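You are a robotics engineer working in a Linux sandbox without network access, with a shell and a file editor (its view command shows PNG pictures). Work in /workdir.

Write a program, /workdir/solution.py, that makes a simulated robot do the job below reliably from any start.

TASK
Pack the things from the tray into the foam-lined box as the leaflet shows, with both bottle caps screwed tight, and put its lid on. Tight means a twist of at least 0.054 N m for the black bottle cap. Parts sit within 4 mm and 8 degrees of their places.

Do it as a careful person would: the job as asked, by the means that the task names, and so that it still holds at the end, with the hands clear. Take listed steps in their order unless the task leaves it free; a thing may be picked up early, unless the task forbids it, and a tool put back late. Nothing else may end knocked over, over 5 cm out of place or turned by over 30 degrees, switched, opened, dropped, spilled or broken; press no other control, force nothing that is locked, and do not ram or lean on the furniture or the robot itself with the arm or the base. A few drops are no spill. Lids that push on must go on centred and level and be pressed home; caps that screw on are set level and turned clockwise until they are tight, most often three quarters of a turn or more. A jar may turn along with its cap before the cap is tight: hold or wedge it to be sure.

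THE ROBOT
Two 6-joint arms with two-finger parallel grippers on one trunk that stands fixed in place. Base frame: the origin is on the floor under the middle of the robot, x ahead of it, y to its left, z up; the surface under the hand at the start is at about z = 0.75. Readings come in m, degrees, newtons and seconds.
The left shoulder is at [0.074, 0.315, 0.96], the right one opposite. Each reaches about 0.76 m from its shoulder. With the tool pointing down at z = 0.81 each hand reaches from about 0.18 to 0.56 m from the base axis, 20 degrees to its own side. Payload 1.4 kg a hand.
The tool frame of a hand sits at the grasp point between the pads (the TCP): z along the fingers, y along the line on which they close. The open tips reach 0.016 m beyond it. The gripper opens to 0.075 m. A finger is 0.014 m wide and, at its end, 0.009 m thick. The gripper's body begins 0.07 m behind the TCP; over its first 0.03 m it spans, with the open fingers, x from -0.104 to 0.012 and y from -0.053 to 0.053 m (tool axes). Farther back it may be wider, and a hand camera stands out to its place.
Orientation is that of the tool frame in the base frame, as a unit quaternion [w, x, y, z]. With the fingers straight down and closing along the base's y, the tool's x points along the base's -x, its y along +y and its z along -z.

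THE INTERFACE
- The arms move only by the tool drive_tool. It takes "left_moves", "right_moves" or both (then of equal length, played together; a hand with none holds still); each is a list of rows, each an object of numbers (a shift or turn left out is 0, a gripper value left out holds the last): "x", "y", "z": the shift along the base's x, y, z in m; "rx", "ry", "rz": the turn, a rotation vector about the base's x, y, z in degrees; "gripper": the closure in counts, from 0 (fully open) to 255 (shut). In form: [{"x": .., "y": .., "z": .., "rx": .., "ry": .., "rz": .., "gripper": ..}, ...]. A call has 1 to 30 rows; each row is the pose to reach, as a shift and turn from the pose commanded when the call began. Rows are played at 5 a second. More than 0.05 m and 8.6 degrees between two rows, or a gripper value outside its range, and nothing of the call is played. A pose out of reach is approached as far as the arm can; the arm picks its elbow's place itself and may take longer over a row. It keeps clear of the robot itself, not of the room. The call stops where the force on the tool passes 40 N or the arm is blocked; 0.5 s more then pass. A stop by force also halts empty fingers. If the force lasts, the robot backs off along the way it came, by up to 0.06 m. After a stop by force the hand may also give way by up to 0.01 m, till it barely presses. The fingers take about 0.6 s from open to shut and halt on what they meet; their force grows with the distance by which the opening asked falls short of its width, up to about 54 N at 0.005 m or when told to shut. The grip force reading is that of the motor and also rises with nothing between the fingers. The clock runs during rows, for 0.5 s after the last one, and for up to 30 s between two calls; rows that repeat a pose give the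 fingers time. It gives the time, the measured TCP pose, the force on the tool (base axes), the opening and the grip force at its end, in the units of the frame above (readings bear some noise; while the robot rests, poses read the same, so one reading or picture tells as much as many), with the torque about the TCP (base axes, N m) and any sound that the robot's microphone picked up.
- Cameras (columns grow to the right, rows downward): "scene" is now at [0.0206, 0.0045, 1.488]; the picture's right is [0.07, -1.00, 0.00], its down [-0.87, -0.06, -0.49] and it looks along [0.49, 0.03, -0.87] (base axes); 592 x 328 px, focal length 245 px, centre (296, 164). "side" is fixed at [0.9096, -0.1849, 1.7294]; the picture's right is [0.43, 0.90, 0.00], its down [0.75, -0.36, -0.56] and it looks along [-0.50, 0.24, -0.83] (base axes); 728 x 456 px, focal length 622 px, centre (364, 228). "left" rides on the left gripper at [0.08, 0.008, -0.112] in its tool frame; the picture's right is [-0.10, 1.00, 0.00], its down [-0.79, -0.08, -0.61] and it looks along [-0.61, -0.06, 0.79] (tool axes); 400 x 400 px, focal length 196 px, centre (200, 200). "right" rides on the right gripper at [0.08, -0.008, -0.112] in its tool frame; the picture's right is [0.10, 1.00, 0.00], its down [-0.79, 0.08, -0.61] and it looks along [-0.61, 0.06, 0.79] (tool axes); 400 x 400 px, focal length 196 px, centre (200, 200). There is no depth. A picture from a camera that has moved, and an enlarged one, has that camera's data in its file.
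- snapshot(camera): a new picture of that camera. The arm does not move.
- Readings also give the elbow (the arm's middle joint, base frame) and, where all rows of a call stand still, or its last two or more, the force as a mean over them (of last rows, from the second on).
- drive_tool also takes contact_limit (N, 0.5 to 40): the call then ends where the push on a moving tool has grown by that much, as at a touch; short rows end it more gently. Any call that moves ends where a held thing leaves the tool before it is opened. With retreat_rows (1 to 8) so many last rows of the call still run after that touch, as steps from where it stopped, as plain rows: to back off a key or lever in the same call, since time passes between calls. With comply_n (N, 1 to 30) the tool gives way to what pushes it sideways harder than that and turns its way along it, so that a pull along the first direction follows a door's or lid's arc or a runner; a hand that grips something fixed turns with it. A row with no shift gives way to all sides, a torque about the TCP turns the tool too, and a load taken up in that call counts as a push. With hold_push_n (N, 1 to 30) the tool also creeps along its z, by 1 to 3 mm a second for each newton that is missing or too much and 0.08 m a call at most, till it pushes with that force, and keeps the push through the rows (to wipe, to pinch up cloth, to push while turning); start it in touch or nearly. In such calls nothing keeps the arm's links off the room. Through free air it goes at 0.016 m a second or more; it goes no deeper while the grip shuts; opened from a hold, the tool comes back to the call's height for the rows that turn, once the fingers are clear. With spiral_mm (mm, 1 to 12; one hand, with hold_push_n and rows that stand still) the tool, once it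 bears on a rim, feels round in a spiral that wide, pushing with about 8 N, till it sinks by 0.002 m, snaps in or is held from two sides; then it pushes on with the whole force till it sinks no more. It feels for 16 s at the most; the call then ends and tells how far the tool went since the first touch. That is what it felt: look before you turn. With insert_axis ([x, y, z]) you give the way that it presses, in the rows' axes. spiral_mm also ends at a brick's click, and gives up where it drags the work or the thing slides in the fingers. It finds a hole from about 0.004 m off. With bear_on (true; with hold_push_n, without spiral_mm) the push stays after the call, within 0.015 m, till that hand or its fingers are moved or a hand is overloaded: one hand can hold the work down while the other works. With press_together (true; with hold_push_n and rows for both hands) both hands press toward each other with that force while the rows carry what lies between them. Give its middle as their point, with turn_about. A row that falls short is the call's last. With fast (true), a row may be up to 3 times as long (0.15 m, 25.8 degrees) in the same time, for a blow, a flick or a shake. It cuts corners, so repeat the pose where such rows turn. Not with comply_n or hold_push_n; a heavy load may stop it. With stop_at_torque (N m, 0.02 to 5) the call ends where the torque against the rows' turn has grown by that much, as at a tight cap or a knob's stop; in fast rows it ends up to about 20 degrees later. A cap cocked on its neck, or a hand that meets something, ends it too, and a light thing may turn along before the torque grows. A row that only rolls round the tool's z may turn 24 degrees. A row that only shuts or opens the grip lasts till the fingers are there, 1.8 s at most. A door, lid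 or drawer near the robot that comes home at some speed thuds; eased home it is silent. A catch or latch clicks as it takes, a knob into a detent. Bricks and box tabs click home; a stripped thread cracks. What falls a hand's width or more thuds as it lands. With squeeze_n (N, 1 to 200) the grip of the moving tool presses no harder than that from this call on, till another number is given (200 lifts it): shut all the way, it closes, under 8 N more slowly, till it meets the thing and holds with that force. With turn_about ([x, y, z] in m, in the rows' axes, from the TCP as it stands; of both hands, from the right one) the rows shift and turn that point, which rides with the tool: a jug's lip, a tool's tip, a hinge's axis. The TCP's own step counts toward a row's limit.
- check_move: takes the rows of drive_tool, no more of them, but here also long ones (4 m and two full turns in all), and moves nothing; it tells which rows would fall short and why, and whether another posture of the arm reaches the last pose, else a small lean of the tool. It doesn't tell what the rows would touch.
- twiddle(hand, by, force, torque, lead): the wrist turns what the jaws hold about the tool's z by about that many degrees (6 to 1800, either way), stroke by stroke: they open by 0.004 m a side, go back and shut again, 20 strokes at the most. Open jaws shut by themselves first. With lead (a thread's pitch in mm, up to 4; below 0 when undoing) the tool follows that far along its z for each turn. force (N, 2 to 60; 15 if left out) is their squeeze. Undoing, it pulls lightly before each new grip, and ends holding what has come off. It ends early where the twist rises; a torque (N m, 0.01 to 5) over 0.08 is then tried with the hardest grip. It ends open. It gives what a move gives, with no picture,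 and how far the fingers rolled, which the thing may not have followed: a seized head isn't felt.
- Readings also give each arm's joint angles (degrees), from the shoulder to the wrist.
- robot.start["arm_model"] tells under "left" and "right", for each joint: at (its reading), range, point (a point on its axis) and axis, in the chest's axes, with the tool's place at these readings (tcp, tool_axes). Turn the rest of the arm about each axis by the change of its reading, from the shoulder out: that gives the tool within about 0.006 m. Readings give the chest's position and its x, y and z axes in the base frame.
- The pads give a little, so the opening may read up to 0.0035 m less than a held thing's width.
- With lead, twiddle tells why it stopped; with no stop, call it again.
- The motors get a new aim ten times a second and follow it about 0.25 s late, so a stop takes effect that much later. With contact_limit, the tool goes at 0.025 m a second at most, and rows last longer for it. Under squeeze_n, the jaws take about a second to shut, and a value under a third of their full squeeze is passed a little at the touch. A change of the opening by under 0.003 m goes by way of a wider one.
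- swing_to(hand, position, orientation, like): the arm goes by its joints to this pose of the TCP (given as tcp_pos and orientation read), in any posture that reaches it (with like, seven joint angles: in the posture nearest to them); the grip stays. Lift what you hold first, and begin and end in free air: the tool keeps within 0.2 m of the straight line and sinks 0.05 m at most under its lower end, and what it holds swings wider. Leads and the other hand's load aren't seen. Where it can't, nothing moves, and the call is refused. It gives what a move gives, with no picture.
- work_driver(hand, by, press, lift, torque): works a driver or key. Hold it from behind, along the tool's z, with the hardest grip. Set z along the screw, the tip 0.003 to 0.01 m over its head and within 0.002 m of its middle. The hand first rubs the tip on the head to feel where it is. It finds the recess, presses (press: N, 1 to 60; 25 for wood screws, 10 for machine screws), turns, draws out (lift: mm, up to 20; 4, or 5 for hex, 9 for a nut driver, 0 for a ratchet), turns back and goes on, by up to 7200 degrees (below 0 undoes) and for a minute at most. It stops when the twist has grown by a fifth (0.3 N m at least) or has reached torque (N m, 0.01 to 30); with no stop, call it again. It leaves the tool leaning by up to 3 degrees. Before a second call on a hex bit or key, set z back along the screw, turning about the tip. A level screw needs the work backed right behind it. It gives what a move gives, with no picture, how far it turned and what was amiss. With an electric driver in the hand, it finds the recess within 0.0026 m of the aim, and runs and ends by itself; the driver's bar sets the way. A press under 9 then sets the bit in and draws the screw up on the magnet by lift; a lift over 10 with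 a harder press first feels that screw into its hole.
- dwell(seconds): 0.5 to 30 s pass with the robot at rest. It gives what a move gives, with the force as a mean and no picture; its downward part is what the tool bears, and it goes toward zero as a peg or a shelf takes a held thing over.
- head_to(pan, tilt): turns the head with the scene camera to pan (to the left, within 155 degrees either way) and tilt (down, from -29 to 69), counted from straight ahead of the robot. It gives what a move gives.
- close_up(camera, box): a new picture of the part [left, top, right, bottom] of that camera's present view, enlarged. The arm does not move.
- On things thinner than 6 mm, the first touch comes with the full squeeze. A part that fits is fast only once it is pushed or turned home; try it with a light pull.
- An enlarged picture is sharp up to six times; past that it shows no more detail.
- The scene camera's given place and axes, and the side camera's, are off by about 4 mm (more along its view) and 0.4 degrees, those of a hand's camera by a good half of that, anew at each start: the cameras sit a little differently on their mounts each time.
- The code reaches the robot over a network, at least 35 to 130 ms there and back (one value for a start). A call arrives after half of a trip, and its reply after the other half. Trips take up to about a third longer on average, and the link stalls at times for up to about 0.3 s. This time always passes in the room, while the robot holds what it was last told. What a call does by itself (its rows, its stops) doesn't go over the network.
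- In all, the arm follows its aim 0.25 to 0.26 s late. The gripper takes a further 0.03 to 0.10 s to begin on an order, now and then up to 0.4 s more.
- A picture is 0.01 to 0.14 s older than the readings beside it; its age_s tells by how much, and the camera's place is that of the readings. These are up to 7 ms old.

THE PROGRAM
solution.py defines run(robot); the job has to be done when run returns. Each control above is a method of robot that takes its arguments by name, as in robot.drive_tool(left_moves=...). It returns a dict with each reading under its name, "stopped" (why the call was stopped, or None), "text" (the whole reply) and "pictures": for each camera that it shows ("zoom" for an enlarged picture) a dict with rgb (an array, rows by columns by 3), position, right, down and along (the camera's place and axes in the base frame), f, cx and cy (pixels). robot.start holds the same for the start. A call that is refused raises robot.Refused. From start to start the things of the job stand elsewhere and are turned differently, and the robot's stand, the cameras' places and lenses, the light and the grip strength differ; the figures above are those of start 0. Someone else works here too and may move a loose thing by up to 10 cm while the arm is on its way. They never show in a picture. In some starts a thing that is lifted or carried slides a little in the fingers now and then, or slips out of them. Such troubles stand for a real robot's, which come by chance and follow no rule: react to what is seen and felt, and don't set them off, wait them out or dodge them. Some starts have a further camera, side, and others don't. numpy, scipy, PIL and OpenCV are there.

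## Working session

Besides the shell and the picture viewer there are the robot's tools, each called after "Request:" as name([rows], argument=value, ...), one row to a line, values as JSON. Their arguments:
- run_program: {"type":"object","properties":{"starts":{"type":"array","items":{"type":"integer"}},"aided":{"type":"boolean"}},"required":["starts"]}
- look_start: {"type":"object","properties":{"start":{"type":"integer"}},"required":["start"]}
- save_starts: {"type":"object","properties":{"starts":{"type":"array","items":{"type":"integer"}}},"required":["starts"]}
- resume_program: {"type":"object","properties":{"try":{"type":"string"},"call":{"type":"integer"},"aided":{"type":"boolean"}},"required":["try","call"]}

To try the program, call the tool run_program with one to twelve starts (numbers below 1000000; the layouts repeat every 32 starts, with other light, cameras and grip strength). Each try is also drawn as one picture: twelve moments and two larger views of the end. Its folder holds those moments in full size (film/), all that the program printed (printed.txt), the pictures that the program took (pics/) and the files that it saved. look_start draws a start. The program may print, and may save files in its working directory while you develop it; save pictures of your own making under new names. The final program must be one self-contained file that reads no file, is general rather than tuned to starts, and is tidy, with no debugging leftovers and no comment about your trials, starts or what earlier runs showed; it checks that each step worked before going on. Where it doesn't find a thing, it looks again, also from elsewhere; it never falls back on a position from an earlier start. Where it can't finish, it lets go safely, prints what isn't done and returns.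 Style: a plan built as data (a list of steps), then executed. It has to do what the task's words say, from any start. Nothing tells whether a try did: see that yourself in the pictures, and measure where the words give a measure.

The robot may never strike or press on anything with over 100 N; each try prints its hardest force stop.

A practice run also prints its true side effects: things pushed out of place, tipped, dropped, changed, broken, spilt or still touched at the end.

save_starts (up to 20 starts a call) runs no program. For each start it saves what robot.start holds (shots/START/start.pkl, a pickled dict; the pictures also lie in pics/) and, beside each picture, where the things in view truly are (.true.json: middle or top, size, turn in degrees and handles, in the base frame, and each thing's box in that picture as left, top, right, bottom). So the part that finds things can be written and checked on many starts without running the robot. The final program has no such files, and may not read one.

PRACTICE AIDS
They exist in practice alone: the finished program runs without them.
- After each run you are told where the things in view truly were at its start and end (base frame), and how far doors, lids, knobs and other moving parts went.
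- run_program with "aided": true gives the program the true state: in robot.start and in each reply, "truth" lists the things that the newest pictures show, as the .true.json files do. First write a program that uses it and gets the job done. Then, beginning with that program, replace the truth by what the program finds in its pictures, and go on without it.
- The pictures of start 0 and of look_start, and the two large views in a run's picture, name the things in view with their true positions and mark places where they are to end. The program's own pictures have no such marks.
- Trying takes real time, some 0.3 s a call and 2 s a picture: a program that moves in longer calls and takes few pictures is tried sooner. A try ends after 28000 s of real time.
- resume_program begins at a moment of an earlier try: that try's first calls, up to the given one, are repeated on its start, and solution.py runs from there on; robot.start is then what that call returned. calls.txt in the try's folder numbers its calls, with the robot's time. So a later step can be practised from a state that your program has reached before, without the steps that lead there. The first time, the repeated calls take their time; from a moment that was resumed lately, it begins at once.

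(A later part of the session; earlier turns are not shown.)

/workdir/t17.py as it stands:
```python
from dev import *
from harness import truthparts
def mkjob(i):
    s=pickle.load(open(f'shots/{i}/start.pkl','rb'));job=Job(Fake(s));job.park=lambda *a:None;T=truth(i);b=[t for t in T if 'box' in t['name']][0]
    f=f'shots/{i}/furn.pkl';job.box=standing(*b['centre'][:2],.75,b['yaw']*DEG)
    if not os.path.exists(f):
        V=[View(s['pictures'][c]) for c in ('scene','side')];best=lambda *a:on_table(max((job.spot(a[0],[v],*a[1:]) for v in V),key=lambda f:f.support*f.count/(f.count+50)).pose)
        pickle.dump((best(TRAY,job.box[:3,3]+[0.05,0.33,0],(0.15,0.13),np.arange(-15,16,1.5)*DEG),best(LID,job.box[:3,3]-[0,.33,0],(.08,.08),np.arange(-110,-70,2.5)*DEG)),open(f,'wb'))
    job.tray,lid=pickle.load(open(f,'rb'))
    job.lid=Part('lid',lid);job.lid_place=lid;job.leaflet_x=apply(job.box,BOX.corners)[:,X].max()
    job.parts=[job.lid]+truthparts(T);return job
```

```bash
cd /workdir && cat src/55_move.py; cat t98.py t99.py
```

```text
CALMING_ROWS = 5    # after a long move the hand sways on for a moment, though its readings stand still


def attitude(shoulder, x, y, z, lean, sideways, roll):
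    """Tool poses at these points, leaning away from the shoulder and to the side, and rolled."""
    bearing = np.arctan2(y - shoulder[1, 3], x - shoulder[0, 3])
    return shift(x, y, z) @ turn(Z, bearing) @ turn(Y, -lean) @ turn(X, sideways) @ turn(Z, roll) @ POINT_DOWN


def subdivide(waypoints, pace=1.0):
    """Joint angles along straight legs between the waypoints, in steps that one row can take."""
    path = []
    for a, b in zip(waypoints, waypoints[1:]):
        steps = np.diff(forward(np.linspace(a, b, 21)), axis=0)
        shifts = np.linalg.norm(steps[:, :3, 3], axis=1).max() / 0.042
        turns = np.linalg.norm(steps[:, :3, :3], axis=(1, 2)).max() / np.sqrt(2) / (7.4 * DEG)
        path += list(np.linspace(a, b, int(20 * max(shifts, turns) / pace) + 2)[1:])


class Arm:
    """Moves one arm to true poses and takes pictures with its camera."""

    def __init__(self, robot, side):
        self.robot, self.side = robot, side
        self.lens = robot.start['pictures'][side]
        self.model = ArmModel(side, inverse(read_pose(robot.start, side)) @ camera_pose(self.lens))
        self.aim = self.joints = read_joints(robot.start, side)
        self.heading = np.zeros(6)
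        self.droop = np.zeros(6)        # what is added to the aim to bear the load
        self.rest = np.array([55 if side == 'left' else -55, 4, 14, -33, 0, 0]) * DEG
        self.part = self.held = None    # what the hand carries, and its pose in the tool's frame
        self.taken = []                 # the poses in that frame at which it may have been taken
        self.mishaps = []               # tool poses at which something went wrong
        self.read(robot.start)

    def read(self, reply):
        motors, self.reading = read_joints(reply, self.side), read_pose(reply, self.side)
        self.joints = np.clip(self.joints, motors - PLAY, motors + PLAY)
        self.opening = reply[self.side + '_opening']
        self.force = np.array(reply[self.side + '_ft_force'])
        self.torque = np.array(reply[self.side + '_ft_torque'])
        self.text = reply['text']  # dev

    @property
    def tool(self):
        return self.model.tool(self.joints)

    @property
    def empty(self):
        """Whether the shut fingers have nothing between them."""
        return self.opening < 0.0012

    @contextmanager
    def trying(self, tool):
        """Remembers a tool pose if there is trouble at it, so that others are preferred from then on."""
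        try:
            yield
        except Lost:
            raise
        except Trouble:
            self.mishaps.append(tool)
            raise

    def shyness(self, tools):
        """What tool poses cost for being like those at which there was trouble."""
        return sum(3 * np.exp(-((tools - tool)[..., :3, :] ** 2).sum(-2) @ [8, 8, 8, 2000]) for tool in self.mishaps)

    def hand(self):
        return hand_solids(round(self.opening / MM))

    def send(self, rows, opening=None, **options):
        """Plays rows of shifts and turns; gives the reason if the arm was stopped."""
        rows = [dict(zip(('x', 'y', 'z', 'rx', 'ry', 'rz'), map(float, row))) for row in rows]
        if opening is not None:
            rows[0]['gripper'] = float(np.clip(255 * (1 - opening / WIDEST), 0, 255))
        reply = self.robot.drive_tool(**{self.side + '_moves': rows}, **options)
        self.read(reply)
        return reply['stopped'] or ('out of reach' if 'out of reach' in reply['text'] else None)

    def drive(self, path, opening=None, gain=0.7, **options):
        """Takes the joints through the rows of a path; gives the reason if the arm was stopped.

        Each aim is set ahead by the joints' friction and play. By the gain, what is still missed goes into later aims.
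        """
        if np.isnan(path).any():
            raise Trouble(f'the {self.side} arm cannot reach that far')
        for first in range(0, len(path), 26):
            part, headings = np.array(path[first:first + 26]), [self.heading]
            for step in np.diff([self.joints, *part], axis=0):
                headings.append(np.clip(headings[-1] + step / (0.12 * DEG), -1, 1))
            aims = part + (FRICTION + PLAY) * headings[1:]
            before, poses = forward(self.aim + self.droop), forward(subdivide([self.aim, *aims], 1.13) + self.droop)
            turns = to_step(poses @ inverse(before))[:, :3] / DEG
            stopped = self.send(np.c_[poses[:, :3, 3] - before[:3, 3], turns], opening, **options)
            if stopped:
                self.aim, self.heading, self.droop = self.joints, np.zeros(6), np.zeros(6)
                return stopped
            miss = gain * (self.joints - part[-1])
            self.aim, self.heading, self.droop = aims[-1] + miss, headings[-1], (self.droop - miss) * bool(self.part)
        return None

    def settle(self, tool, tolerance):
        """Corrects the arm until the tool is at a pose, asking less the longer it takes; tells whether it got there."""
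        for slack in (1, 1, 1, 1.2, 1.4, 1.7, 2, 2.5, 3):
            distance, angle = gap(self.tool, tool)
            if distance + 0.05 * angle < slack * tolerance:
                return True
            self.drive(subdivide([self.joints, self.model.joints(tool)]), gain=0.6)
        return gap(self.tool, tool)[0] < 4 * tolerance

    def grip(self, opening, squeeze=200):
        self.send([np.zeros(6)], opening, squeeze_n=squeeze)

    def column(self, tool, height, step=0.02, **options):
        """Goes straight up or down to some height above a tool pose, and at once onto that line."""
        now = self.tool[2, 3] - tool[2, 3]
        heights = np.linspace(now, height, int(abs(height - now) / step) + 2)[1:]
        path = self.model.joints(self.above(tool, np.r_[heights, height]))
        return self.drive(subdivide([self.joints, *path]), **options)

    def ease(self, tool, *heights):
        """Steps down toward a tool pose; tells whether the way was free.

        As no joint has to turn back, the hand keeps well to its line.
        """
        for height in heights:
            way = self.tool[Z, 3] - tool[Z, 3] - height
            if way > 0.0015:
                self.column(tool, height, max(way / 3.5, 0.0015), gain=0.6)
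            if self.tool[Z, 3] - tool[Z, 3] - height > 0.015:
                return False
        return True

    def rise(self):
        """Goes straight up from where the hand has worked, slowly at first."""
        tool = self.tool
        self.column(tool, 0.025, 0.01)
        self.column(tool, LIFT)
        self.settle(self.above(tool, LIFT), 0.004)

    def room(self, tools, obstacles, enough=0.03):
        """The clearance of the hand and its load at each of the tool poses."""
        room = clearance(self.hand(), tools, obstacles, enough)
        return np.minimum(room, clearance(self.part.shape.solids, tools @ self.held, obstacles, enough)) if self.part else room

    def above(self, tools, height):
        """The tool poses raised by some height; where that is out of reach, leaning out just enough."""
        tools = shift(z=height) @ tools
        bearing = np.arctan2(*(tools[..., :2, 3] - self.model.shoulder[:2, 3]).T[::-1])
        pivot = shift(*tools[..., :3, 3].T) @ turn(Z, bearing)
        result = tools
        for lean in np.arange(1, 250 * np.max(height), 1.5) * DEG:
            short = (self.model.leeway(result, slice(1, 4)) < 3 * DEG) & (lean < 250 * DEG * np.asarray(height))
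            if not short.any():
                break
            result = np.where(short[..., None, None], pivot @ turn(Y, -lean) @ inverse(pivot) @ tools, result)
        return result

    def raised(self, joints, level):
        """Joint angles that lift the tool to some level, if it is lower and that can be reached."""
        tool = self.model.tool(joints)
        tool = self.above(tool, max(level - tool[2, 3], 0))
        return self.model.joints(tool) if self.model.leeway(tool) > 0 else joints

    def travel(self, goal, obstacles, opening=None, margin=0.02):
        """Goes to a tool pose, or to given joint angles, by a way that is clear."""
        start, end = self.joints, goal if goal.ndim == 1 else self.model.joints(goal)
        if np.isnan(end).any():
            raise Trouble('a pose is out of reach')
        ends = self.model.tool(np.array([start, end]))
        tucked = [np.r_[joints[0], self.rest[1:5], joints[5]] for joints in (start, end)]
        ways = [[]]
        for height in (0.89, 0.92, 0.96):
            up, over = self.raised(start, height), self.raised(end, height)
            ways += [[up], [over], [up, over]]
        ways += [[up, tucked[0], over], [up, tucked[1], over], [up, *tucked, over]]
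        rooms = self.room(ends, obstacles)
        for slope, way in itertools.product((0.15, 0), ways):
            tools = self.model.tool(subdivide([start, *way, end], 0.4))
            needed = 0.8 * rooms - 1 * MM + slope * np.linalg.norm(tools[:, None, :3, 3] - ends[:, :3, 3], axis=2)
            if (self.room(tools, obstacles, margin) >= np.minimum(needed.min(1), margin)).all():
                stopped = self.drive(subdivide([start, *way, *[end] * (1 + CALMING_ROWS)]), opening)
                if stopped and gap(self.tool, ends[1])[0] > (0.03 if stopped == 'out of reach' else 0.01):
                    raise Trouble(f'the {self.side} arm was stopped: {stopped}')
                return
        raise Trouble(f'the {self.side} arm has no clear way')

    def look(self, points=None, border=0.01):
        """A picture from the hand's camera, taken at rest; with points, enlarged to show them and a border."""
        for attempt in range(3):
            if attempt:
                self.send([np.zeros(6)])
            pose = self.tool @ self.model.camera_in_tool()
            if points is None:
                picture = self.robot.snapshot(camera=self.side)['pictures'][self.side]
            else:
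                picture = self.robot.close_up(camera=self.side, box=self.frame(pose, points, border))['pictures']['zoom']
            if gap(self.reading, camera_pose(picture) @ inverse(self.model.mount))[0] < 2.2 * MM:
                break
        return View(picture, pose, [(self.tool, self.hand()[:10])])

    def frame(self, camera, points, border):
        whole = View(self.lens, camera)
        width = whole.rgb.shape[1]
        pixels = whole.project(points).clip(0, width)
        distance = np.linalg.norm(np.mean(points, 0) - camera[:3, 3])
        size = int(np.clip(np.ptp(pixels, axis=0).max() + 2 * border * whole.focal / distance, width / 5, width))
        left, top = np.clip((pixels.min(0) + pixels.max(0) - size) / 2, 0, width - size).astype(int).tolist()
        return [left, top, left + size, top + size]

    def vantage(self, points, angles, heights, obstacles, margin, leeway, weights=1.0):
        """A tool pose with the given lean, sideways lean and roll from which the points show best."""
        middle = points.mean(0)
        offsets = np.arange(-0.33, 0.331, 0.03)
        x, y, z = (axis.ravel() for axis in np.meshgrid(middle[0] + offsets, middle[1] + offsets, heights))
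        tools = attitude(self.model.shoulder, x, y, z, *(np.array(angles) * DEG))
        wrists = apply(tools, (-0.044, 0, -0.1663))[:, 0]
        ahead = np.linalg.norm(wrists[:, :2] - self.model.shoulder[:2, 3], axis=1) > 0.2
        tools = tools[(self.model.leeway(tools) > leeway) & ahead & (np.minimum(x, wrists[:, 0]) > 0.18)]
        cameras = tools @ self.model.camera_in_tool()
        local = apply(inverse(cameras), points)
        u, v = abs(local[..., 0] / local[..., 2]), local[..., 1] / local[..., 2]
        free = np.min([0.95 - u, v + 0.95, 0.35 - v, u - v - 0.2, local[..., 2]], 0)
        distance = np.linalg.norm(local, axis=2)
        steepness = (cameras[:, None, 2, 3] - points[:, 2]) / distance
        score = (np.clip(free / 0.15, 0, 1) * steepness ** 2 / np.sqrt(distance) * weights).sum(1)
        best = np.argsort(-score)[:200]
        clear = best[(score[best] > 0) & (self.room(tools[best], obstacles, margin) >= margin)]
        return tools[clear[0]] if len(clear) else None


from t17 import *
ORDER=[p for t,m,a in PLAN if m is Job.pack for p in a]
def upto(job,name):
    for p in ORDER[:ORDER.index(name)]:
        q=job.loose(PLACES[p].kind)[0];q.place=p;q.pose=job.seats(p)[0][0]
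def chain(job,name,n=7):
    txt=''
    for _ in range(n):
        try: part,err,leg=job.choose(name)
        except Trouble: return txt+' !!'
        t=part.pose@leg.grasp
        txt+=' '+leg.arm.side[0].upper()+'%d'%np.round(np.arccos(np.clip(-t[2,2],-1,1))/DEG)+('u' if t[2,0]>0 else '')+'xyz'[abs(leg.grasp[:3,1]).argmax()]+('*' if err[0] is None else '')
        if leg.end is None:
            arm=leg.arm;arm.part=part;arm.held=squared(inverse(leg.grasp),part.kind,1);arm.opening=leg.width;job.source=(part.pose,t)
            leg=job.plan(part,*err) or job.way_back(arm);txt+='~';arm.part=None
        part.pose=leg.end
        if leg.final: return txt+'.'
        txt+='>'+'xyz'[abs(part.pose[2,:3]).argmax()]
    return txt+' ...'
if __name__=='__main__':
  rng=np.random.default_rng(int(sys.argv[1]))
  for name in sys.argv[2:] or ['teal bottle','soap','left battery','charger','adaptor','heater','red reel','green tube','thread','plasters','cotton buds']:
    for k in (1,2):
        while True:
            i=int(rng.integers(32));job=mkjob(i);upto(job,name);part=job.loose(PLACES[name].kind)[0]
            for o in job.loose(part.kind)[1:]: job.parts.remove(o)
            part.pose=standing(*part.pose[:2,3]+rng.normal(0,.02,2),part.pose[2,3],rng.uniform(0,7))@postures(part.shape)[k]
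            if clearance(part.shape.solids,shift(z=.002)@part.pose,job.things(part))[0]>0.0005: break
        t0=time.process_time();r=np.hypot(part.pose[0,3]-.06,part.pose[1,3]-.3)
        print(name,k,'layout',i,'r %.2f'%r,chain(job,name),set(job.awkward) or '','%.0fs'%(time.process_time()-t0),flush=True)
from t98 import *
import kit
fl=kit.first_leg
def logged(arms,grasps,take,leave,ends,rests,costs_at,direct):
    n=[0,0];t0=time.process_time();P=[]
    def c(p):
        n[0]+=1;t=time.process_time();r=costs_at(p);n[1]+=time.process_time()-t;P.append(('xyz'[abs(p[2,:3]).argmax()],int(np.isfinite(r).sum())));return r
    r=fl(arms,grasps,take,leave,ends,rests,c,direct)
    if np.isfinite(take).any(): print('   first_leg grasps',len(grasps.tools),'take',np.isfinite(take).sum(),'leave',np.isfinite(leave).any(0).sum(),'checked',n[0],r and round(float(r.cost),1),'%.0fs (%.0f in costs_at)'%(time.process_time()-t0,n[1]),Counter(a for a,b in P),flush=True)
    return r
kit.first_leg=logged
rng=np.random.default_rng(int(sys.argv[1]))
for name in sys.argv[3:]:
  for k in (1,2):
    while True:
        i=int(rng.integers(32));job=mkjob(i);upto(job,name);part=job.loose(PLACES[name].kind)[0]
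        for o in job.loose(part.kind)[1:]: job.parts.remove(o)
        part.pose=standing(*part.pose[:2,3]+rng.normal(0,.02,2),part.pose[2,3],rng.uniform(0,7))@postures(part.shape)[k]
        if clearance(part.shape.solids,shift(z=.002)@part.pose,job.things(part))[0]>0.0005: break
print(name,i,desc(part.pose),len(job.rests(part)[0]),flush=True)
print(chain(job,name))
```

```bash
cd /workdir && (timeout 280 python t99.py 1 0 'teal bottle' > o1.txt 2>&1 &) ; cd /workdir && timeout 280 python t98.py 2 soap charger adaptor heater 'left battery' > o2.txt 2>&1; cat o1.txt o2.txt
```

```text
teal bottle 8 [305.5 447.5 766.  -57.8  90. ] 1596
   first_leg grasps 480 take 26 leave 174 checked 150 9.4 29s (22 in costs_at) Counter({'z': 76, 'x': 74})
   first_leg grasps 480 take 27 leave 174 checked 64 7.2 13s (10 in costs_at) Counter({'z': 64})
   first_leg grasps 480 take 68 leave 174 checked 0 2.4 0s (0 in costs_at) Counter()
 L0uy>x L30uy>z L0x.
soap 1 layout 26 r 0.31  L15x>y L30ux>z L30x.  62s
soap 2 layout 1 r 0.39  L0y>x L45y>z L30x.  103s
charger 1 layout 18 r 0.37  L15x>y L30ux>z L15y.  16s
```

```bash
cd /workdir && cat src/62_find.py src/30_cat.py
```

```text
# ---------------------------------------------------------------- finding parts

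PAINTS = {  # brightness, red over green and yellow over blue, as logarithms against the tray's grey; spread of brightness
    'teal': (-0.45, -0.65, -0.3, 0.4), 'brown': (-0.8, 0.33, 0.3, 0.3), 'blue': (-0.25, -0.33, -0.72, 0.45),
    'pink': (0, 0.34, 0.14, 0.45), 'orange': (-0.25, 0.47, 0.95, 0.4), 'red': (-0.5, 0.78, 0.45, 0.35),
    'green': (-0.25, -0.22, 0.3, 0.35), 'yellow': (0, 0.12, 0.88, 0.45), 'purple': (-0.1, 0.21, -0.25, 0.45),
    'beige': (-0.05, 0.17, 0.38, 0.45), 'black': (-1, 0, 0, 0.3), 'white': (0.5, 0, 0.04, 0.2),
    'tray': (0, 0, 0, 0.2), 'table': (-0.27, 0.21, 0.73, 0.25)}
COLOURS = {
    'battery': ['blue'], 'teal bottle': ['teal'], 'red reel': ['red'], 'cotton buds': ['purple'], 'soap': ['pink'],
    'charger': ['orange'], 'green tube': ['green'], 'plasters': ['yellow'], 'thread': ['beige'], 'brown bottle': ['brown'],
    'adaptor': ['black'], 'heater': ['white'], 'white reel': ['patterned'], 'white tube': ['patterned'],
    'cap': ['black']}
OPPONENTS = np.array([[1, 1, 1], [3, -3, 0], [1.5, 1.5, -3]]) / 3
SEARCH_CELL = 4 * MM
SLICES = np.array([10, 30, 45, 62]) * MM   # heights over the ground at which colours are sought


def tones(view):
    return cv2.transform(np.log(cv2.GaussianBlur(view.rgb.astype(np.float32), (0, 0), 0.8) + 8), OPPONENTS)


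def tone_of(views, points, paint):
    """How grey shows in the views, judged by a surface of a known paint."""
    points = points.reshape(-1, 3)
    seen = np.concatenate([sample(tones(view), view.project(points)[None])[0][view.sees(points)] for view in views])
    return np.median(seen, 0) - PAINTS[paint][:3]


def paint_maps(view, grey):
    """For each paint, how likely each pixel is to show it."""
    image, maps = tones(view) - np.float32(grey), {}
    for name, (*tone, scatter) in PAINTS.items():
        sigma = np.r_[scatter, 0.04 + 0.17 * np.abs(tone[1:]) + 0.04 * np.hypot(*tone[1:])]
        strain = cv2.transform(np.square((image - np.float32(tone)) / np.float32(sigma)), np.ones((1, 3)))
        maps[name] = (1 + strain / 8) ** -6
    total = sum(maps.values()) + 0.01
    maps = {name: likelihood / total for name, likelihood in maps.items()}
    detail = cv2.GaussianBlur(abs(image[..., 0] - cv2.GaussianBlur(image[..., 0], (0, 0), 1.5)), (0, 0), 3)
    maps['patterned'] = (maps['black'] + maps['tray'] + maps['white']) * detail ** 2 / (detail ** 2 + 0.025 ** 2)
    return maps


def print_shown(shape, pose, view, blockers):
    """How clearly a view shows print high on a carton's front; negative if that is blank, and zero if it is hidden."""
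    width, depth, height = shape.size
    face, details = pose @ shift(y=-depth / 2) @ turn(X, np.pi / 2), []
    for bottom in (height - 0.02, 0.005):
        band = grid(face, (-0.33 * width, 0.33 * width), (bottom, bottom + 0.015), 0.3 * MM)
        if unit((inverse(face) @ view.pose)[:3, 3])[Z] < 0.2 or not view.sees(band.reshape(-1, 3), blockers, -1 * MM).all():
            return 0
        image = sample(view.contrast.mean(2), view.project(band))
        details.append(abs(image - cv2.GaussianBlur(image, (0, 0), 5)).mean())
    return np.log(details[0] / details[1]) - 0.5


class Search:
    """Seeks parts in a set of views, over a grid of points on which they may rest."""

    def __init__(self, views, grey, ground):
        self.views, self.ground = views, ground
        self.edges = [edge_maps(view.contrast, 1.2) for view in views]
        self.paints = [paint_maps(view, grey) for view in views]
        self.slices = [ground.reshape(-1, 3) + [0, 0, height] for height in SLICES]
        self.open = [[view.sees(points) / self.distance(view, points) ** 2 for view in views] for points in self.slices]
        self.known, self.room = [], np.ones(ground.shape[:2])
        solid = cv2.GaussianBlur(np.maximum(self.votes(['table'], 0), ground[..., Z] > TABLE_Z + 1 * MM), (0, 0), 2)
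        self.solid = np.minimum(maximum_filter(solid, 17) / 0.4, 1)

    @staticmethod
    def distance(view, points):
        return np.linalg.norm(points - view.pose[:3, 3], axis=-1)

    def exclude(self, pose, solids):
        """Takes a known thing, and what it hides, out of the search."""
        self.known.append((pose, solids))
        for points, weights in zip(self.slices, self.open):
            local = apply(inverse(pose), points)
            for view, weight in zip(self.views, weights):
                weight[hidden(local, apply(inverse(pose), view.pose[:3, 3])[0], solids, 2 * MM)] = 0
        for solid in solids:
            outside = abs(apply(inverse(pose), self.ground + [0, 0, SLICES[0]]) - solid.middle) - solid.half
            self.room = np.minimum(self.room, np.linalg.norm(np.maximum(outside, 0), axis=2))

    def colour(self, paints, i, points):
        pixels = self.views[i].project(points)
        return sum(sample(self.paints[i][paint], pixels) for paint in paints)

    def votes(self, paints, layer):
        """For each ground point, how far the views agree on these paints in one of the slices."""
        points, weights = self.slices[layer].reshape(self.ground.shape), np.reshape(self.open[layer], (-1, *self.room.shape))
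        return sum(weight * self.colour(paints, i, points) for i, weight in enumerate(weights)) / (weights.sum(0) + 15)

    def spots(self, kind, height):
        """The ground points over which the kind's colours stand out up to some height, best first."""
        blur = np.linalg.norm(SHAPES[kind].size[:2]) / SEARCH_CELL / 6
        votes = np.mean([self.votes(COLOURS[kind], layer) for layer in np.flatnonzero(SLICES < height)], 0)
        votes = cv2.GaussianBlur(votes, (0, 0), blur) - cv2.GaussianBlur(votes, (0, 0), 5 + 2 * blur)
        return [self.ground[j, i] for j, i in peaks(votes * self.solid * np.minimum(self.room / 0.022, 1), 10, 7)]

    def scan(self, kind, spot, posture, turns):
        """The likeliest poses of a part near a spot, in one posture."""
        shape = SHAPES[kind]
        reach = 3 + int(np.linalg.norm(shape.size) / 0.022)
        steps = np.arange(-reach, reach + 1) * 3 * MM
        offsets = np.array([(x, y, 0) for x in steps for y in steps])[:, None]
        yaws = np.linspace(0, turns * np.pi, 1 + int(turns * (6 + np.linalg.norm(shape.size) / 0.009)), endpoint=False)
        poses, scores = shift(*spot) @ turn(Z, yaws) @ posture, np.zeros((len(yaws), len(offsets)))
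        for i in self.nearest(spot, 5):
            view = self.views[i]
            for pose, score in zip(poses, scores):
                edges = visible_edges(shape, pose, view)
                points, along, worth = (column[::1 + len(edges[0]) // 50] for column in edges)
                if len(points) > 5:
                    layers = direction_bins(edge_geometry(points, along, pose, view)[1])
                    x, y = view.project(apply(pose, points) + offsets).round().astype(int).clip(0, len(view.rgb) - 1).T
                    score += worth @ self.edges[i][layers[:, None], y, x] / (worth.sum() + 5)
                    inner = apply(pose, 0.7 * points[::3] + 0.3 * shape.middle)
                    score += 0.15 * self.colour(COLOURS[kind], i, inner + offsets).mean(1)
        return [shift(steps[a], steps[b]) @ poses[k] for k, a, b in peaks(scores.reshape(-1, len(steps), len(steps)), 2, 3)]

    def nearest(self, spot, count):
        """The views that show the most around a spot."""
        points = spot + np.array([(x, y, z) for x in (-0.01, 0.01) for y in (-0.01, 0.01) for z in (0.015, 0.045)])
        worth = np.array([view.sees(points, self.known).sum() / self.distance(view, spot) for view in self.views])
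        return [i for i in np.argsort(-worth)[:count] if worth[i] > 0]

    def judge(self, kind, pose, tilt):
        """Fits a part near a pose and gives a mark for its edges and colours."""
        shape, chosen = SHAPES[kind], self.nearest(pose[:3, 3], 7)
        sigma = lever(inverse(pose) @ shift(*pose[:3, 3])) @ spread((tilt, tilt, 6), (4, 4, 0.7 + tilt / 3))
        found = refine(shape, pose, [self.views[i] for i in chosen], sigma, 3 * MM, self.known)
        inner, colours = apply(found.pose, 0.7 * shape.points[::5] + 0.3 * shape.middle), [np.zeros(5)]
        colours += [self.colour(COLOURS[kind], i, inner[None])[0][self.views[i].sees(inner, self.known)] for i in chosen]
        overlap = -clearance(shape.solids, found.pose, self.known, 0.001)[0]
        return (found.support * found.count / (found.count + 15) + 0.3 * np.concatenate(colours).mean()
                - (overlap > 0.004)), found.pose

    def best(self, kind, lying, phantoms):
        """The mark and the pose of the likeliest part of a kind, other than the phantoms."""
        shape, found = SHAPES[kind], []
        turns = 0 if kind == 'cap' and not lying else 1 + lying

        def around(spot, stances):
            for stance in stances:
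                for guess in self.scan(kind, spot, stance, turns):
                    mark, pose = self.judge(kind, guess, 3 if lying else 0.1)
                    false = any(other.kind == kind and gap(other.pose, pose)[0] < 0.008 for other in phantoms)
                    found.append((mark - false, pose, spot[Z], stance))
            return max(found, key=lambda one: one[0])

        for count, spot in enumerate(self.spots(kind, 0.02 if lying else shape.size[Z])):
            mark, pose, level, stance = around(spot, postures(shape)[1:] if lying else [np.eye(4)])
            if mark > 0.8 - 0.01 * count:
                break
        return around(np.r_[apply(pose, shape.middle)[0, :2], level], [stance])[:2]


# ---------------------------------------------------------------- the kit

FOAM_TOP, POCKET_FLOOR, BOX_TOP, TRAY_FLOOR, LID_TOP = 30, 10, 90, 4, 28
POCKETS = {  # middle and size in the box's frame; round ones have no depth
    'left battery': (-77, 61, 105, 25), 'soap': (0, 61, 36, 22), 'right battery': (77, 61, 105, 25),
    'adaptor': (-98, 5, 62, 32), 'heater': (-33, 5, 52, 29), 'charger': (15.5, 5, 29, 29),
    'white reel': (58, 5, 40, 20), 'red reel': (107, 5, 40, 20),
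    'plasters': (-105, -55, 42, 20), 'white tube': (-58, -55, 24, 0), 'brown bottle': (-18, -55, 26, 26),
    'teal bottle': (18, -55, 26, 26), 'green tube': (56, -55, 24, 0), 'cotton buds': (90, -55, 20, 28),
    'thread': (119, -55, 22, 22)}


@dataclass(frozen=True)
class Place:
    """Where a part goes in the box's frame, with the heights of its foot as it enters and once it is in."""
    kind: str
    x: float
    y: float
    mouth: float
    floor: float


PLACES = {name: Place(name.removeprefix('left ').removeprefix('right '), *np.array([x, y, FOAM_TOP, POCKET_FLOOR]) * MM)
          for name, (x, y, *_) in POCKETS.items()}
PLACES |= {f'{colour} cap': Place('cap', *np.array([*POCKETS[f'{colour} bottle'][:2], 72, 66]) * MM)
           for colour in ('teal', 'brown')}
PLACES['lid'] = Place('lid', 0, 0, BOX_TOP * MM, 65 * MM)


@cache
def box_shape(filled=(), spacing=4.0):
    edges = outline(oblong(276, 196, BOX_TOP)) + outline(oblong(270, 190, BOX_TOP))
    for name, (x, y, width, depth) in POCKETS.items():
        edges += outline(oblong(18, 8, FOAM_TOP + 0.3, x, y + (depth or width) / 2 + 7))
        if name not in filled:
            edges += outline(oblong(width, depth, FOAM_TOP, x, y) if depth else ring(width, FOAM_TOP, x, y, 16))
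    walls = [block(276, 3, 0, BOX_TOP, y=y) for y in (-96.5, 96.5)]
    walls += [block(3, 196, 0, BOX_TOP, x=x) for x in (-136.5, 136.5)]
    return Shape(walls + [block(270, 190, 0, FOAM_TOP)], edges, spacing, bare=False)


def rounded(width, depth, z, radius):
    return [(x + radius * np.cos(a), y + radius * np.sin(a), z)
            for k, (x, y, _) in enumerate(oblong(width - 2 * radius, depth - 2 * radius, z))
            for a in np.linspace(k - 2, k - 1, 4) * np.pi / 2]


TRAY = Shape([Solid(rounded(337, 297, 0, 14) + rounded(340, 300, 10, 14))], spacing=6)
TRAY_SOLIDS = [block(340, 300, 0, TRAY_FLOOR), *(block(340, 4, 0, 11, y=y) for y in (-148, 148)),
               *(block(4, 300, 0, 11, x=x) for x in (-168, 168))]
LID = Shape([block(285, 205, 0, LID_TOP), block(44, 14, 24, 46, radius=3)], outline(oblong(72, 26, 29)), 4)
BOX = Shape([block(276, 196, 0, BOX_TOP)])


def bottle():
    return Shape([block(24, 24, 0, 52, radius=3.8), drum(12.9, 51, 63, 0.7)],
                 outline(ring(8.8, 63)) + labels(16.2, 25.3, 45.6, 24))


def plug(width, depth, height, radius, marks=()):
    prongs = [block(1.4, 6.3, height - 1, height + 16, x=x) for x in (-6.4, 6.4)]
    return Shape([block(width, depth, 0, height, radius=radius)] + prongs, marks)


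def reel():
    flanges = [block(38, 18, z, z + 5, radius=1.6) for z in (0, 49)]
    plugs = [block(13.6, 8, 52, 60, x=x, radius=1) for x in (-9, 9)]
    return Shape(flanges + [block(35, 15, 0, 54, radius=3)] + plugs)


def tube():
    shoulder, crimp = np.array(ring(21.7, 17)), np.array(ring(20, 76)) * [1.5, 0.065, 1]
    cap, levels = drum(21.7, 0, 17), [shoulder + share * (crimp - shoulder) for share in (0, 0.4, 0.7, 1)]
    return Shape([cap, *(Solid(np.vstack(pair)) for pair in zip(levels, levels[1:]))],
                 [*cap.edges(), *Solid(np.vstack([shoulder, crimp])).edges()], bare=False)


def battery():
    panels = labels(16.8, 2.6, 63, 104, np.pi / 2)
    return Shape([block(103, 23, 0, 66, radius=2.4)], labels(66.4, 24.5, 61.2, 23) + panels)


def carton(width, depth, height):
    return Shape([block(width, depth, 0, height)])


SLITS = [edge for k in range(4) for edge in labels(28.4, 22.1 + 6.3 * k, 24.2 + 6.3 * k, 27)]
SHAPES = {
    'teal bottle': bottle(), 'brown bottle': bottle(), 'cap': Shape([drum(20.2, 0, 13), drum(20.8, 12.2, 18.2)]),
    'soap': carton(34, 20, 56), 'battery': battery(),
    'charger': plug(27, 27, 40, 2.6), 'heater': plug(50, 27, 56, 7, SLITS), 'adaptor': plug(60, 30, 46, 2.7),
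    'red reel': reel(), 'white reel': reel(), 'green tube': tube(), 'white tube': tube(),
    'thread': carton(20, 20, 46), 'cotton buds': carton(18, 26, 72), 'plasters': carton(40, 18, 50), 'lid': LID}
CARTONS = ('soap', 'thread', 'cotton buds', 'plasters')

WIDEST = 0.075
PADS = np.array([0, 0, 0.01])   # where the fingers bear on a part, in the tool's frame


@cache
def hand_solids(opening_mm, travel_mm=0):
    """The fingers and the body of a hand, in the tool's frame, with the room that each finger sweeps as it closes."""
    steps = [(16.3, 4.7, -7, 9), (4.7, -10.5, -31.5, 11), (-10.5, -33, -50, 18.5), (-33, -48, -79, 23)]
    fingers = [block(8 - back, thick + travel_mm, upper, lower, (8 + back) / 2, side * (opening_mm + thick - travel_mm) / 2)
               for lower, upper, back, thick in steps for side in (-1, 1)]
    roots = block(116, opening_mm + 48, -70, -48, x=-46)
    return fingers + [roots, block(116, 108, -105, -68, x=-46), block(70, 70, -200, -105, x=-44),
                      block(100, 40, -138, -108, x=50)]
```

```bash
cd /workdir && (timeout 560 python t98.py 3 charger adaptor > o1.txt 2>&1 &) ; (timeout 560 python t98.py 4 heater 'left battery' > o2.txt 2>&1 &); cat src/10_geo.py src/20_shape.py
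```

```text
"""Packs the travel kit as its leaflet shows and closes the box.

The cameras find the box, the tray, the lid and every part by fitting shape models to
edges in the pictures. Each arm is first calibrated against the box. A planner picks
grasps, and resting places where a part has to change hands or be stood up.
Lengths are in metres and angles in radians, unless a name or a comment says otherwise.
"""
import itertools
from collections import Counter
from contextlib import contextmanager
from dataclasses import dataclass
from functools import cache, partial

import cv2
import numpy as np
from scipy.ndimage import maximum_filter
from scipy.spatial import ConvexHull
from scipy.spatial.transform import Rotation

MM = 1e-3
DEG = np.pi / 180
X, Y, Z = 0, 1, 2
TABLE_Z = 0.75


class Trouble(Exception):
    """A step did not work."""


class Lost(Trouble):
    """Something is not where it was."""


# ---------------------------------------------------------------- poses (4 x 4 matrices)

def turn(axis, angle):
    """Turn about one axis; an array of angles gives an array of poses."""
    angle = np.asarray(angle, float)
    pose = np.zeros(angle.shape + (4, 4))
    i, j = (axis + 1) % 3, (axis + 2) % 3
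    pose[..., axis, axis] = pose[..., 3, 3] = 1
    pose[..., i, i] = pose[..., j, j] = np.cos(angle)
    pose[..., j, i] = np.sin(angle)
    pose[..., i, j] = -np.sin(angle)
    return pose


def shift(x=0.0, y=0.0, z=0.0):
    """Translation; arrays give an array of poses."""
    point = np.stack(np.broadcast_arrays(x, y, z), -1)
    pose = np.tile(np.eye(4), point.shape[:-1] + (1, 1))
    pose[..., :3, 3] = point
    return pose


def to_pose(step):
    """Pose from a rotation vector and a translation."""
    pose = shift(*step[3:])
    pose[:3, :3] = Rotation.from_rotvec(step[:3]).as_matrix()
    return pose


def to_step(pose):
    """Rotation vector and translation of a pose."""
    return np.concatenate([Rotation.from_matrix(pose[..., :3, :3]).as_rotvec(), pose[..., :3, 3]], -1)


def inverse(pose):
    return np.linalg.inv(pose)


def apply(pose, points):
    return np.atleast_2d(points) @ np.swapaxes(pose[..., :3, :3], -1, -2) + pose[..., None, :3, 3]


def standing(x, y, z, yaw):
    return shift(x, y, z) @ turn(Z, yaw)


def grid(frame, xs, ys, step):
    """Points that cover a rectangle in a frame's plane."""
    x, y = np.meshgrid(np.arange(*xs, step), np.arange(*ys, step))
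    return apply(frame, np.dstack([x, y, 0 * x]))


def yaw_of(pose):
    return np.arctan2(pose[..., 1, 0], pose[..., 0, 0])


def gap(a, b):
    """Distance and angle between two poses."""
    step = to_step(inverse(a) @ b)
    return np.linalg.norm(step[3:]), np.linalg.norm(step[:3])


def unit(vectors):
    vectors = np.asarray(vectors, float)
    return vectors / np.maximum(np.linalg.norm(vectors, axis=-1, keepdims=True), 1e-12)


def spread(turns_deg, shifts_mm):
    """How unsure a pose is: a matrix whose columns are steps of one standard deviation, in its own axes."""
    return np.diag(np.r_[np.broadcast_to(turns_deg, 3) * DEG, np.broadcast_to(shifts_mm, 3) * MM] + 1e-7)


def lever(pose):
    """Takes small steps from the axes of a pose into the axes in which that pose is given."""
    axes = pose[:3, :3]
    return np.block([[axes, np.zeros((3, 3))], [np.cross(pose[:3, 3], axes.T).T, axes]])


# ---------------------------------------------------------------- kinematics

SHOULDER = {'left': shift(0.06, 0.3, 0.96), 'right': shift(0.06, -0.3, 0.96)}
POINT_DOWN = turn(Y, np.pi)
JOINT_AXES = (Z, Y, Y, Y, X, Z)
LINKS = (shift(0.02), shift(z=0.264), shift(0.245, 0, 0.06), shift(z=-0.074), shift(),
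         shift(-0.044, 0, -0.1663) @ POINT_DOWN)
JOINT_LOW = np.array([-148, -88, -88, -178, -88, -118]) * DEG
JOINT_HIGH = np.array([148, 118, 85, -2, 88, 118]) * DEG


def link_frames(joints):
    """The frame behind each joint and, last, the tool; all in the shoulder's frame."""
    frames, pose = [], np.eye(4)
    for i, (axis, link) in enumerate(zip(JOINT_AXES, LINKS)):
        frames.append(pose @ turn(axis, joints[..., i]))
        pose = frames[-1] @ link
    return frames + [pose]


def forward(joints):
    return link_frames(joints)[-1]


def backward(tool):
    """Joint angles for tool poses in the shoulder's frame; NaN where out of reach."""
    hand = tool @ inverse(LINKS[5])
    wrist = hand[..., :3, 3]
    swing = np.arctan2(wrist[..., 1], wrist[..., 0])
    m = turn(Z, -swing) @ hand
    pitch = np.arctan2(m[..., 0, 2], m[..., 2, 2])
    out = np.hypot(wrist[..., 0], wrist[..., 1]) - 0.02 + 0.074 * np.sin(pitch)
    up = wrist[..., 2] + 0.074 * np.cos(pitch)
    upper, fore = 0.264, np.hypot(0.245, 0.06)
    cosine = (out ** 2 + up ** 2 - upper ** 2 - fore ** 2) / (2 * upper * fore)
    bend = np.where(abs(cosine) <= 1, np.arccos(np.clip(cosine, -1, 1)), np.nan)
    lift = np.arctan2(out, up) - np.arctan2(fore * np.sin(bend), upper + fore * np.cos(bend))
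    elbow = bend - np.arctan2(0.245, 0.06)
    return np.stack([swing, lift, elbow, pitch - lift - elbow, -np.arcsin(np.clip(m[..., 1, 2], -1, 1)),
                     np.arctan2(m[..., 1, 0], m[..., 1, 1])], -1)


def weight_torques(joints):
    """Torque of the arm's own weight about each joint."""
    frames = link_frames(joints)
    at = [frame[..., :3, 3] for frame in frames]
    hand = (frames[6] @ [-0.04, 0, -0.09, 1])[..., :3]
    masses = [(1.3, (at[1] + at[2]) / 2), (1.0, (at[2] + at[3]) / 2), (0.4, (at[3] + at[4]) / 2), (0.35, at[4]),
              (0.6, hand)]
    torques = []
    for i, axis in enumerate(JOINT_AXES):
        lever = sum(mass * (place - at[i]) for mass, place in masses[max(i - 1, 0):])
        torques.append((np.cross(lever, [0, 0, -9.81]) * frames[i][..., :3, axis]).sum(-1))
    return np.stack(torques, -1)


# ---------------------------------------------------------------- shapes (given in mm)

class Solid:
    """A convex body: the hull of some corners, grown by a rounding radius."""

    def __init__(self, corners, radius=0.0):
        self.corners = np.asarray(corners, float) * MM
        self.radius = radius * MM
        self.hull = ConvexHull(self.corners)
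        self.planes = np.unique(self.hull.equations.round(6), axis=0)
        self.middle = (self.corners.min(0) + self.corners.max(0)) / 2
        self.half = np.ptp(self.corners, axis=0) / 2 + self.radius
        self.reach = np.linalg.norm(self.corners - self.middle, axis=1).max() + self.radius

    def edges(self):
        """Each edge as its two ends, the normals of its two faces and the radius."""
        faces, normals = self.hull.simplices, self.hull.equations[:, :3]
        for i, neighbours in enumerate(self.hull.neighbors):
            for j in neighbours[neighbours > i]:
                if normals[i] @ normals[j] < 0.9999:
                    a, b = self.corners[np.intersect1d(faces[i], faces[j])]
                    yield a, b, normals[i], normals[j], self.radius

    def hides(self, points, eye, margin):
        """Which of the sight lines from the points to the eye pass through the body."""
        sight = eye - points
        depth = points @ self.planes[:, :3].T + self.planes[:, 3] - margin - self.radius * (1 if margin > 0 else 0.55)
        rate = sight @ self.planes[:, :3].T
        crossing = -depth / np.where(abs(rate) < 1e-12, 1e-12, rate)
        enter = np.where(rate <= -1e-12, crossing, 0).max(1)
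        leave = np.where(rate > -1e-12, crossing, 1).min(1)
        return np.maximum(enter, 0) < np.minimum(leave, 1)


def block(width, depth, bottom, top, x=0.0, y=0.0, radius=0.0):
    return Solid([(x + i * (width / 2 - radius), y + j * (depth / 2 - radius), z)
                  for i in (-1, 1) for j in (-1, 1) for z in (bottom + radius, top - radius)], radius)


def oblong(width, depth, z, x=0.0, y=0.0):
    return [(x + i * width / 2, y + j * depth / 2, z) for i, j in ((-1, -1), (1, -1), (1, 1), (-1, 1))]


def ring(diameter, z, x=0.0, y=0.0, sides=24):
    return [(x + diameter / 2 * np.cos(a), y + diameter / 2 * np.sin(a), z)
            for a in (np.arange(sides) + 0.5) * 2 * np.pi / sides]


def drum(diameter, bottom, top, radius=0.0):
    return Solid(ring(diameter - 2 * radius, bottom + radius) + ring(diameter - 2 * radius, top - radius), radius)


def outline(corners):
    """The edges of a closed line drawn on a flat face, anticlockwise as seen from outside."""
    corners = np.asarray(corners, float) * MM
    normal = unit(np.cross(corners[1] - corners[0], corners[2] - corners[1]))
    return [(a, b, normal, normal, 0.0) for a, b in zip(corners, np.roll(corners, -1, 0))]


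def labels(width, bottom, top, depth, yaw=0.0):
    """The outlines of a label on the front face and of one on the back face; with a yaw, on other faces."""
    corners = [(x, -depth / 2, z) for x, z, _ in oblong(width, top - bottom, 0, y=(top + bottom) / 2)]
    return [edge for side in (0, np.pi) for edge in outline(apply(turn(Z, yaw + side), corners))]


class Shape:
    """The solids of a thing, with points along its marks and, if bare, along the solids' own edges."""

    def __init__(self, solids, marks=(), spacing=2.0, bare=True):
        self.solids = solids
        rows = []
        for a, b, first, second, radius in [*marks, *(edge for solid in solids if bare for edge in solid.edges())]:
            length = np.linalg.norm(b - a)
            count = max(1, int(length / (spacing * MM)))
            for part in (np.arange(count) + 0.5) / count:
                rows.append(np.r_[a + part * (b - a), (b - a) / length, first, second, radius])
        rows = np.array(rows)
        self.points, self.along, self.first, self.second, self.radius = np.split(rows, [3, 6, 9, 12], 1)
        self.low = np.min([solid.corners.min(0) - solid.radius for solid in solids], 0)
        self.high = np.max([solid.corners.max(0) + solid.radius for solid in solids], 0)
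        self.middle = (self.low + self.high) / 2
        self.size = self.high - self.low
        self.corners = np.array(list(itertools.product(*zip(self.low, self.high))))

    def contour(self, eye):
        """The edge points that face an eye (in the shape's frame), and which of them are on the outline."""
        sight = unit(eye - self.points)
        first, second = (self.first * sight).sum(1), (self.second * sight).sum(1)
        rim = (first > 0) != (second > 0)
        bend = (self.first * self.second).sum(1)
        crease = (np.minimum(first, second) > 0.12) & ((bend < 0.7) | (bend > 0.9999))
        outward = self.first + self.second
        across = unit(np.cross(self.along, sight))
        across *= np.sign((across * outward).sum(1))[:, None]
        points = self.points + self.radius * np.where(rim[:, None], across, unit(outward))
        return points, np.flatnonzero(rim | crease), rim
```

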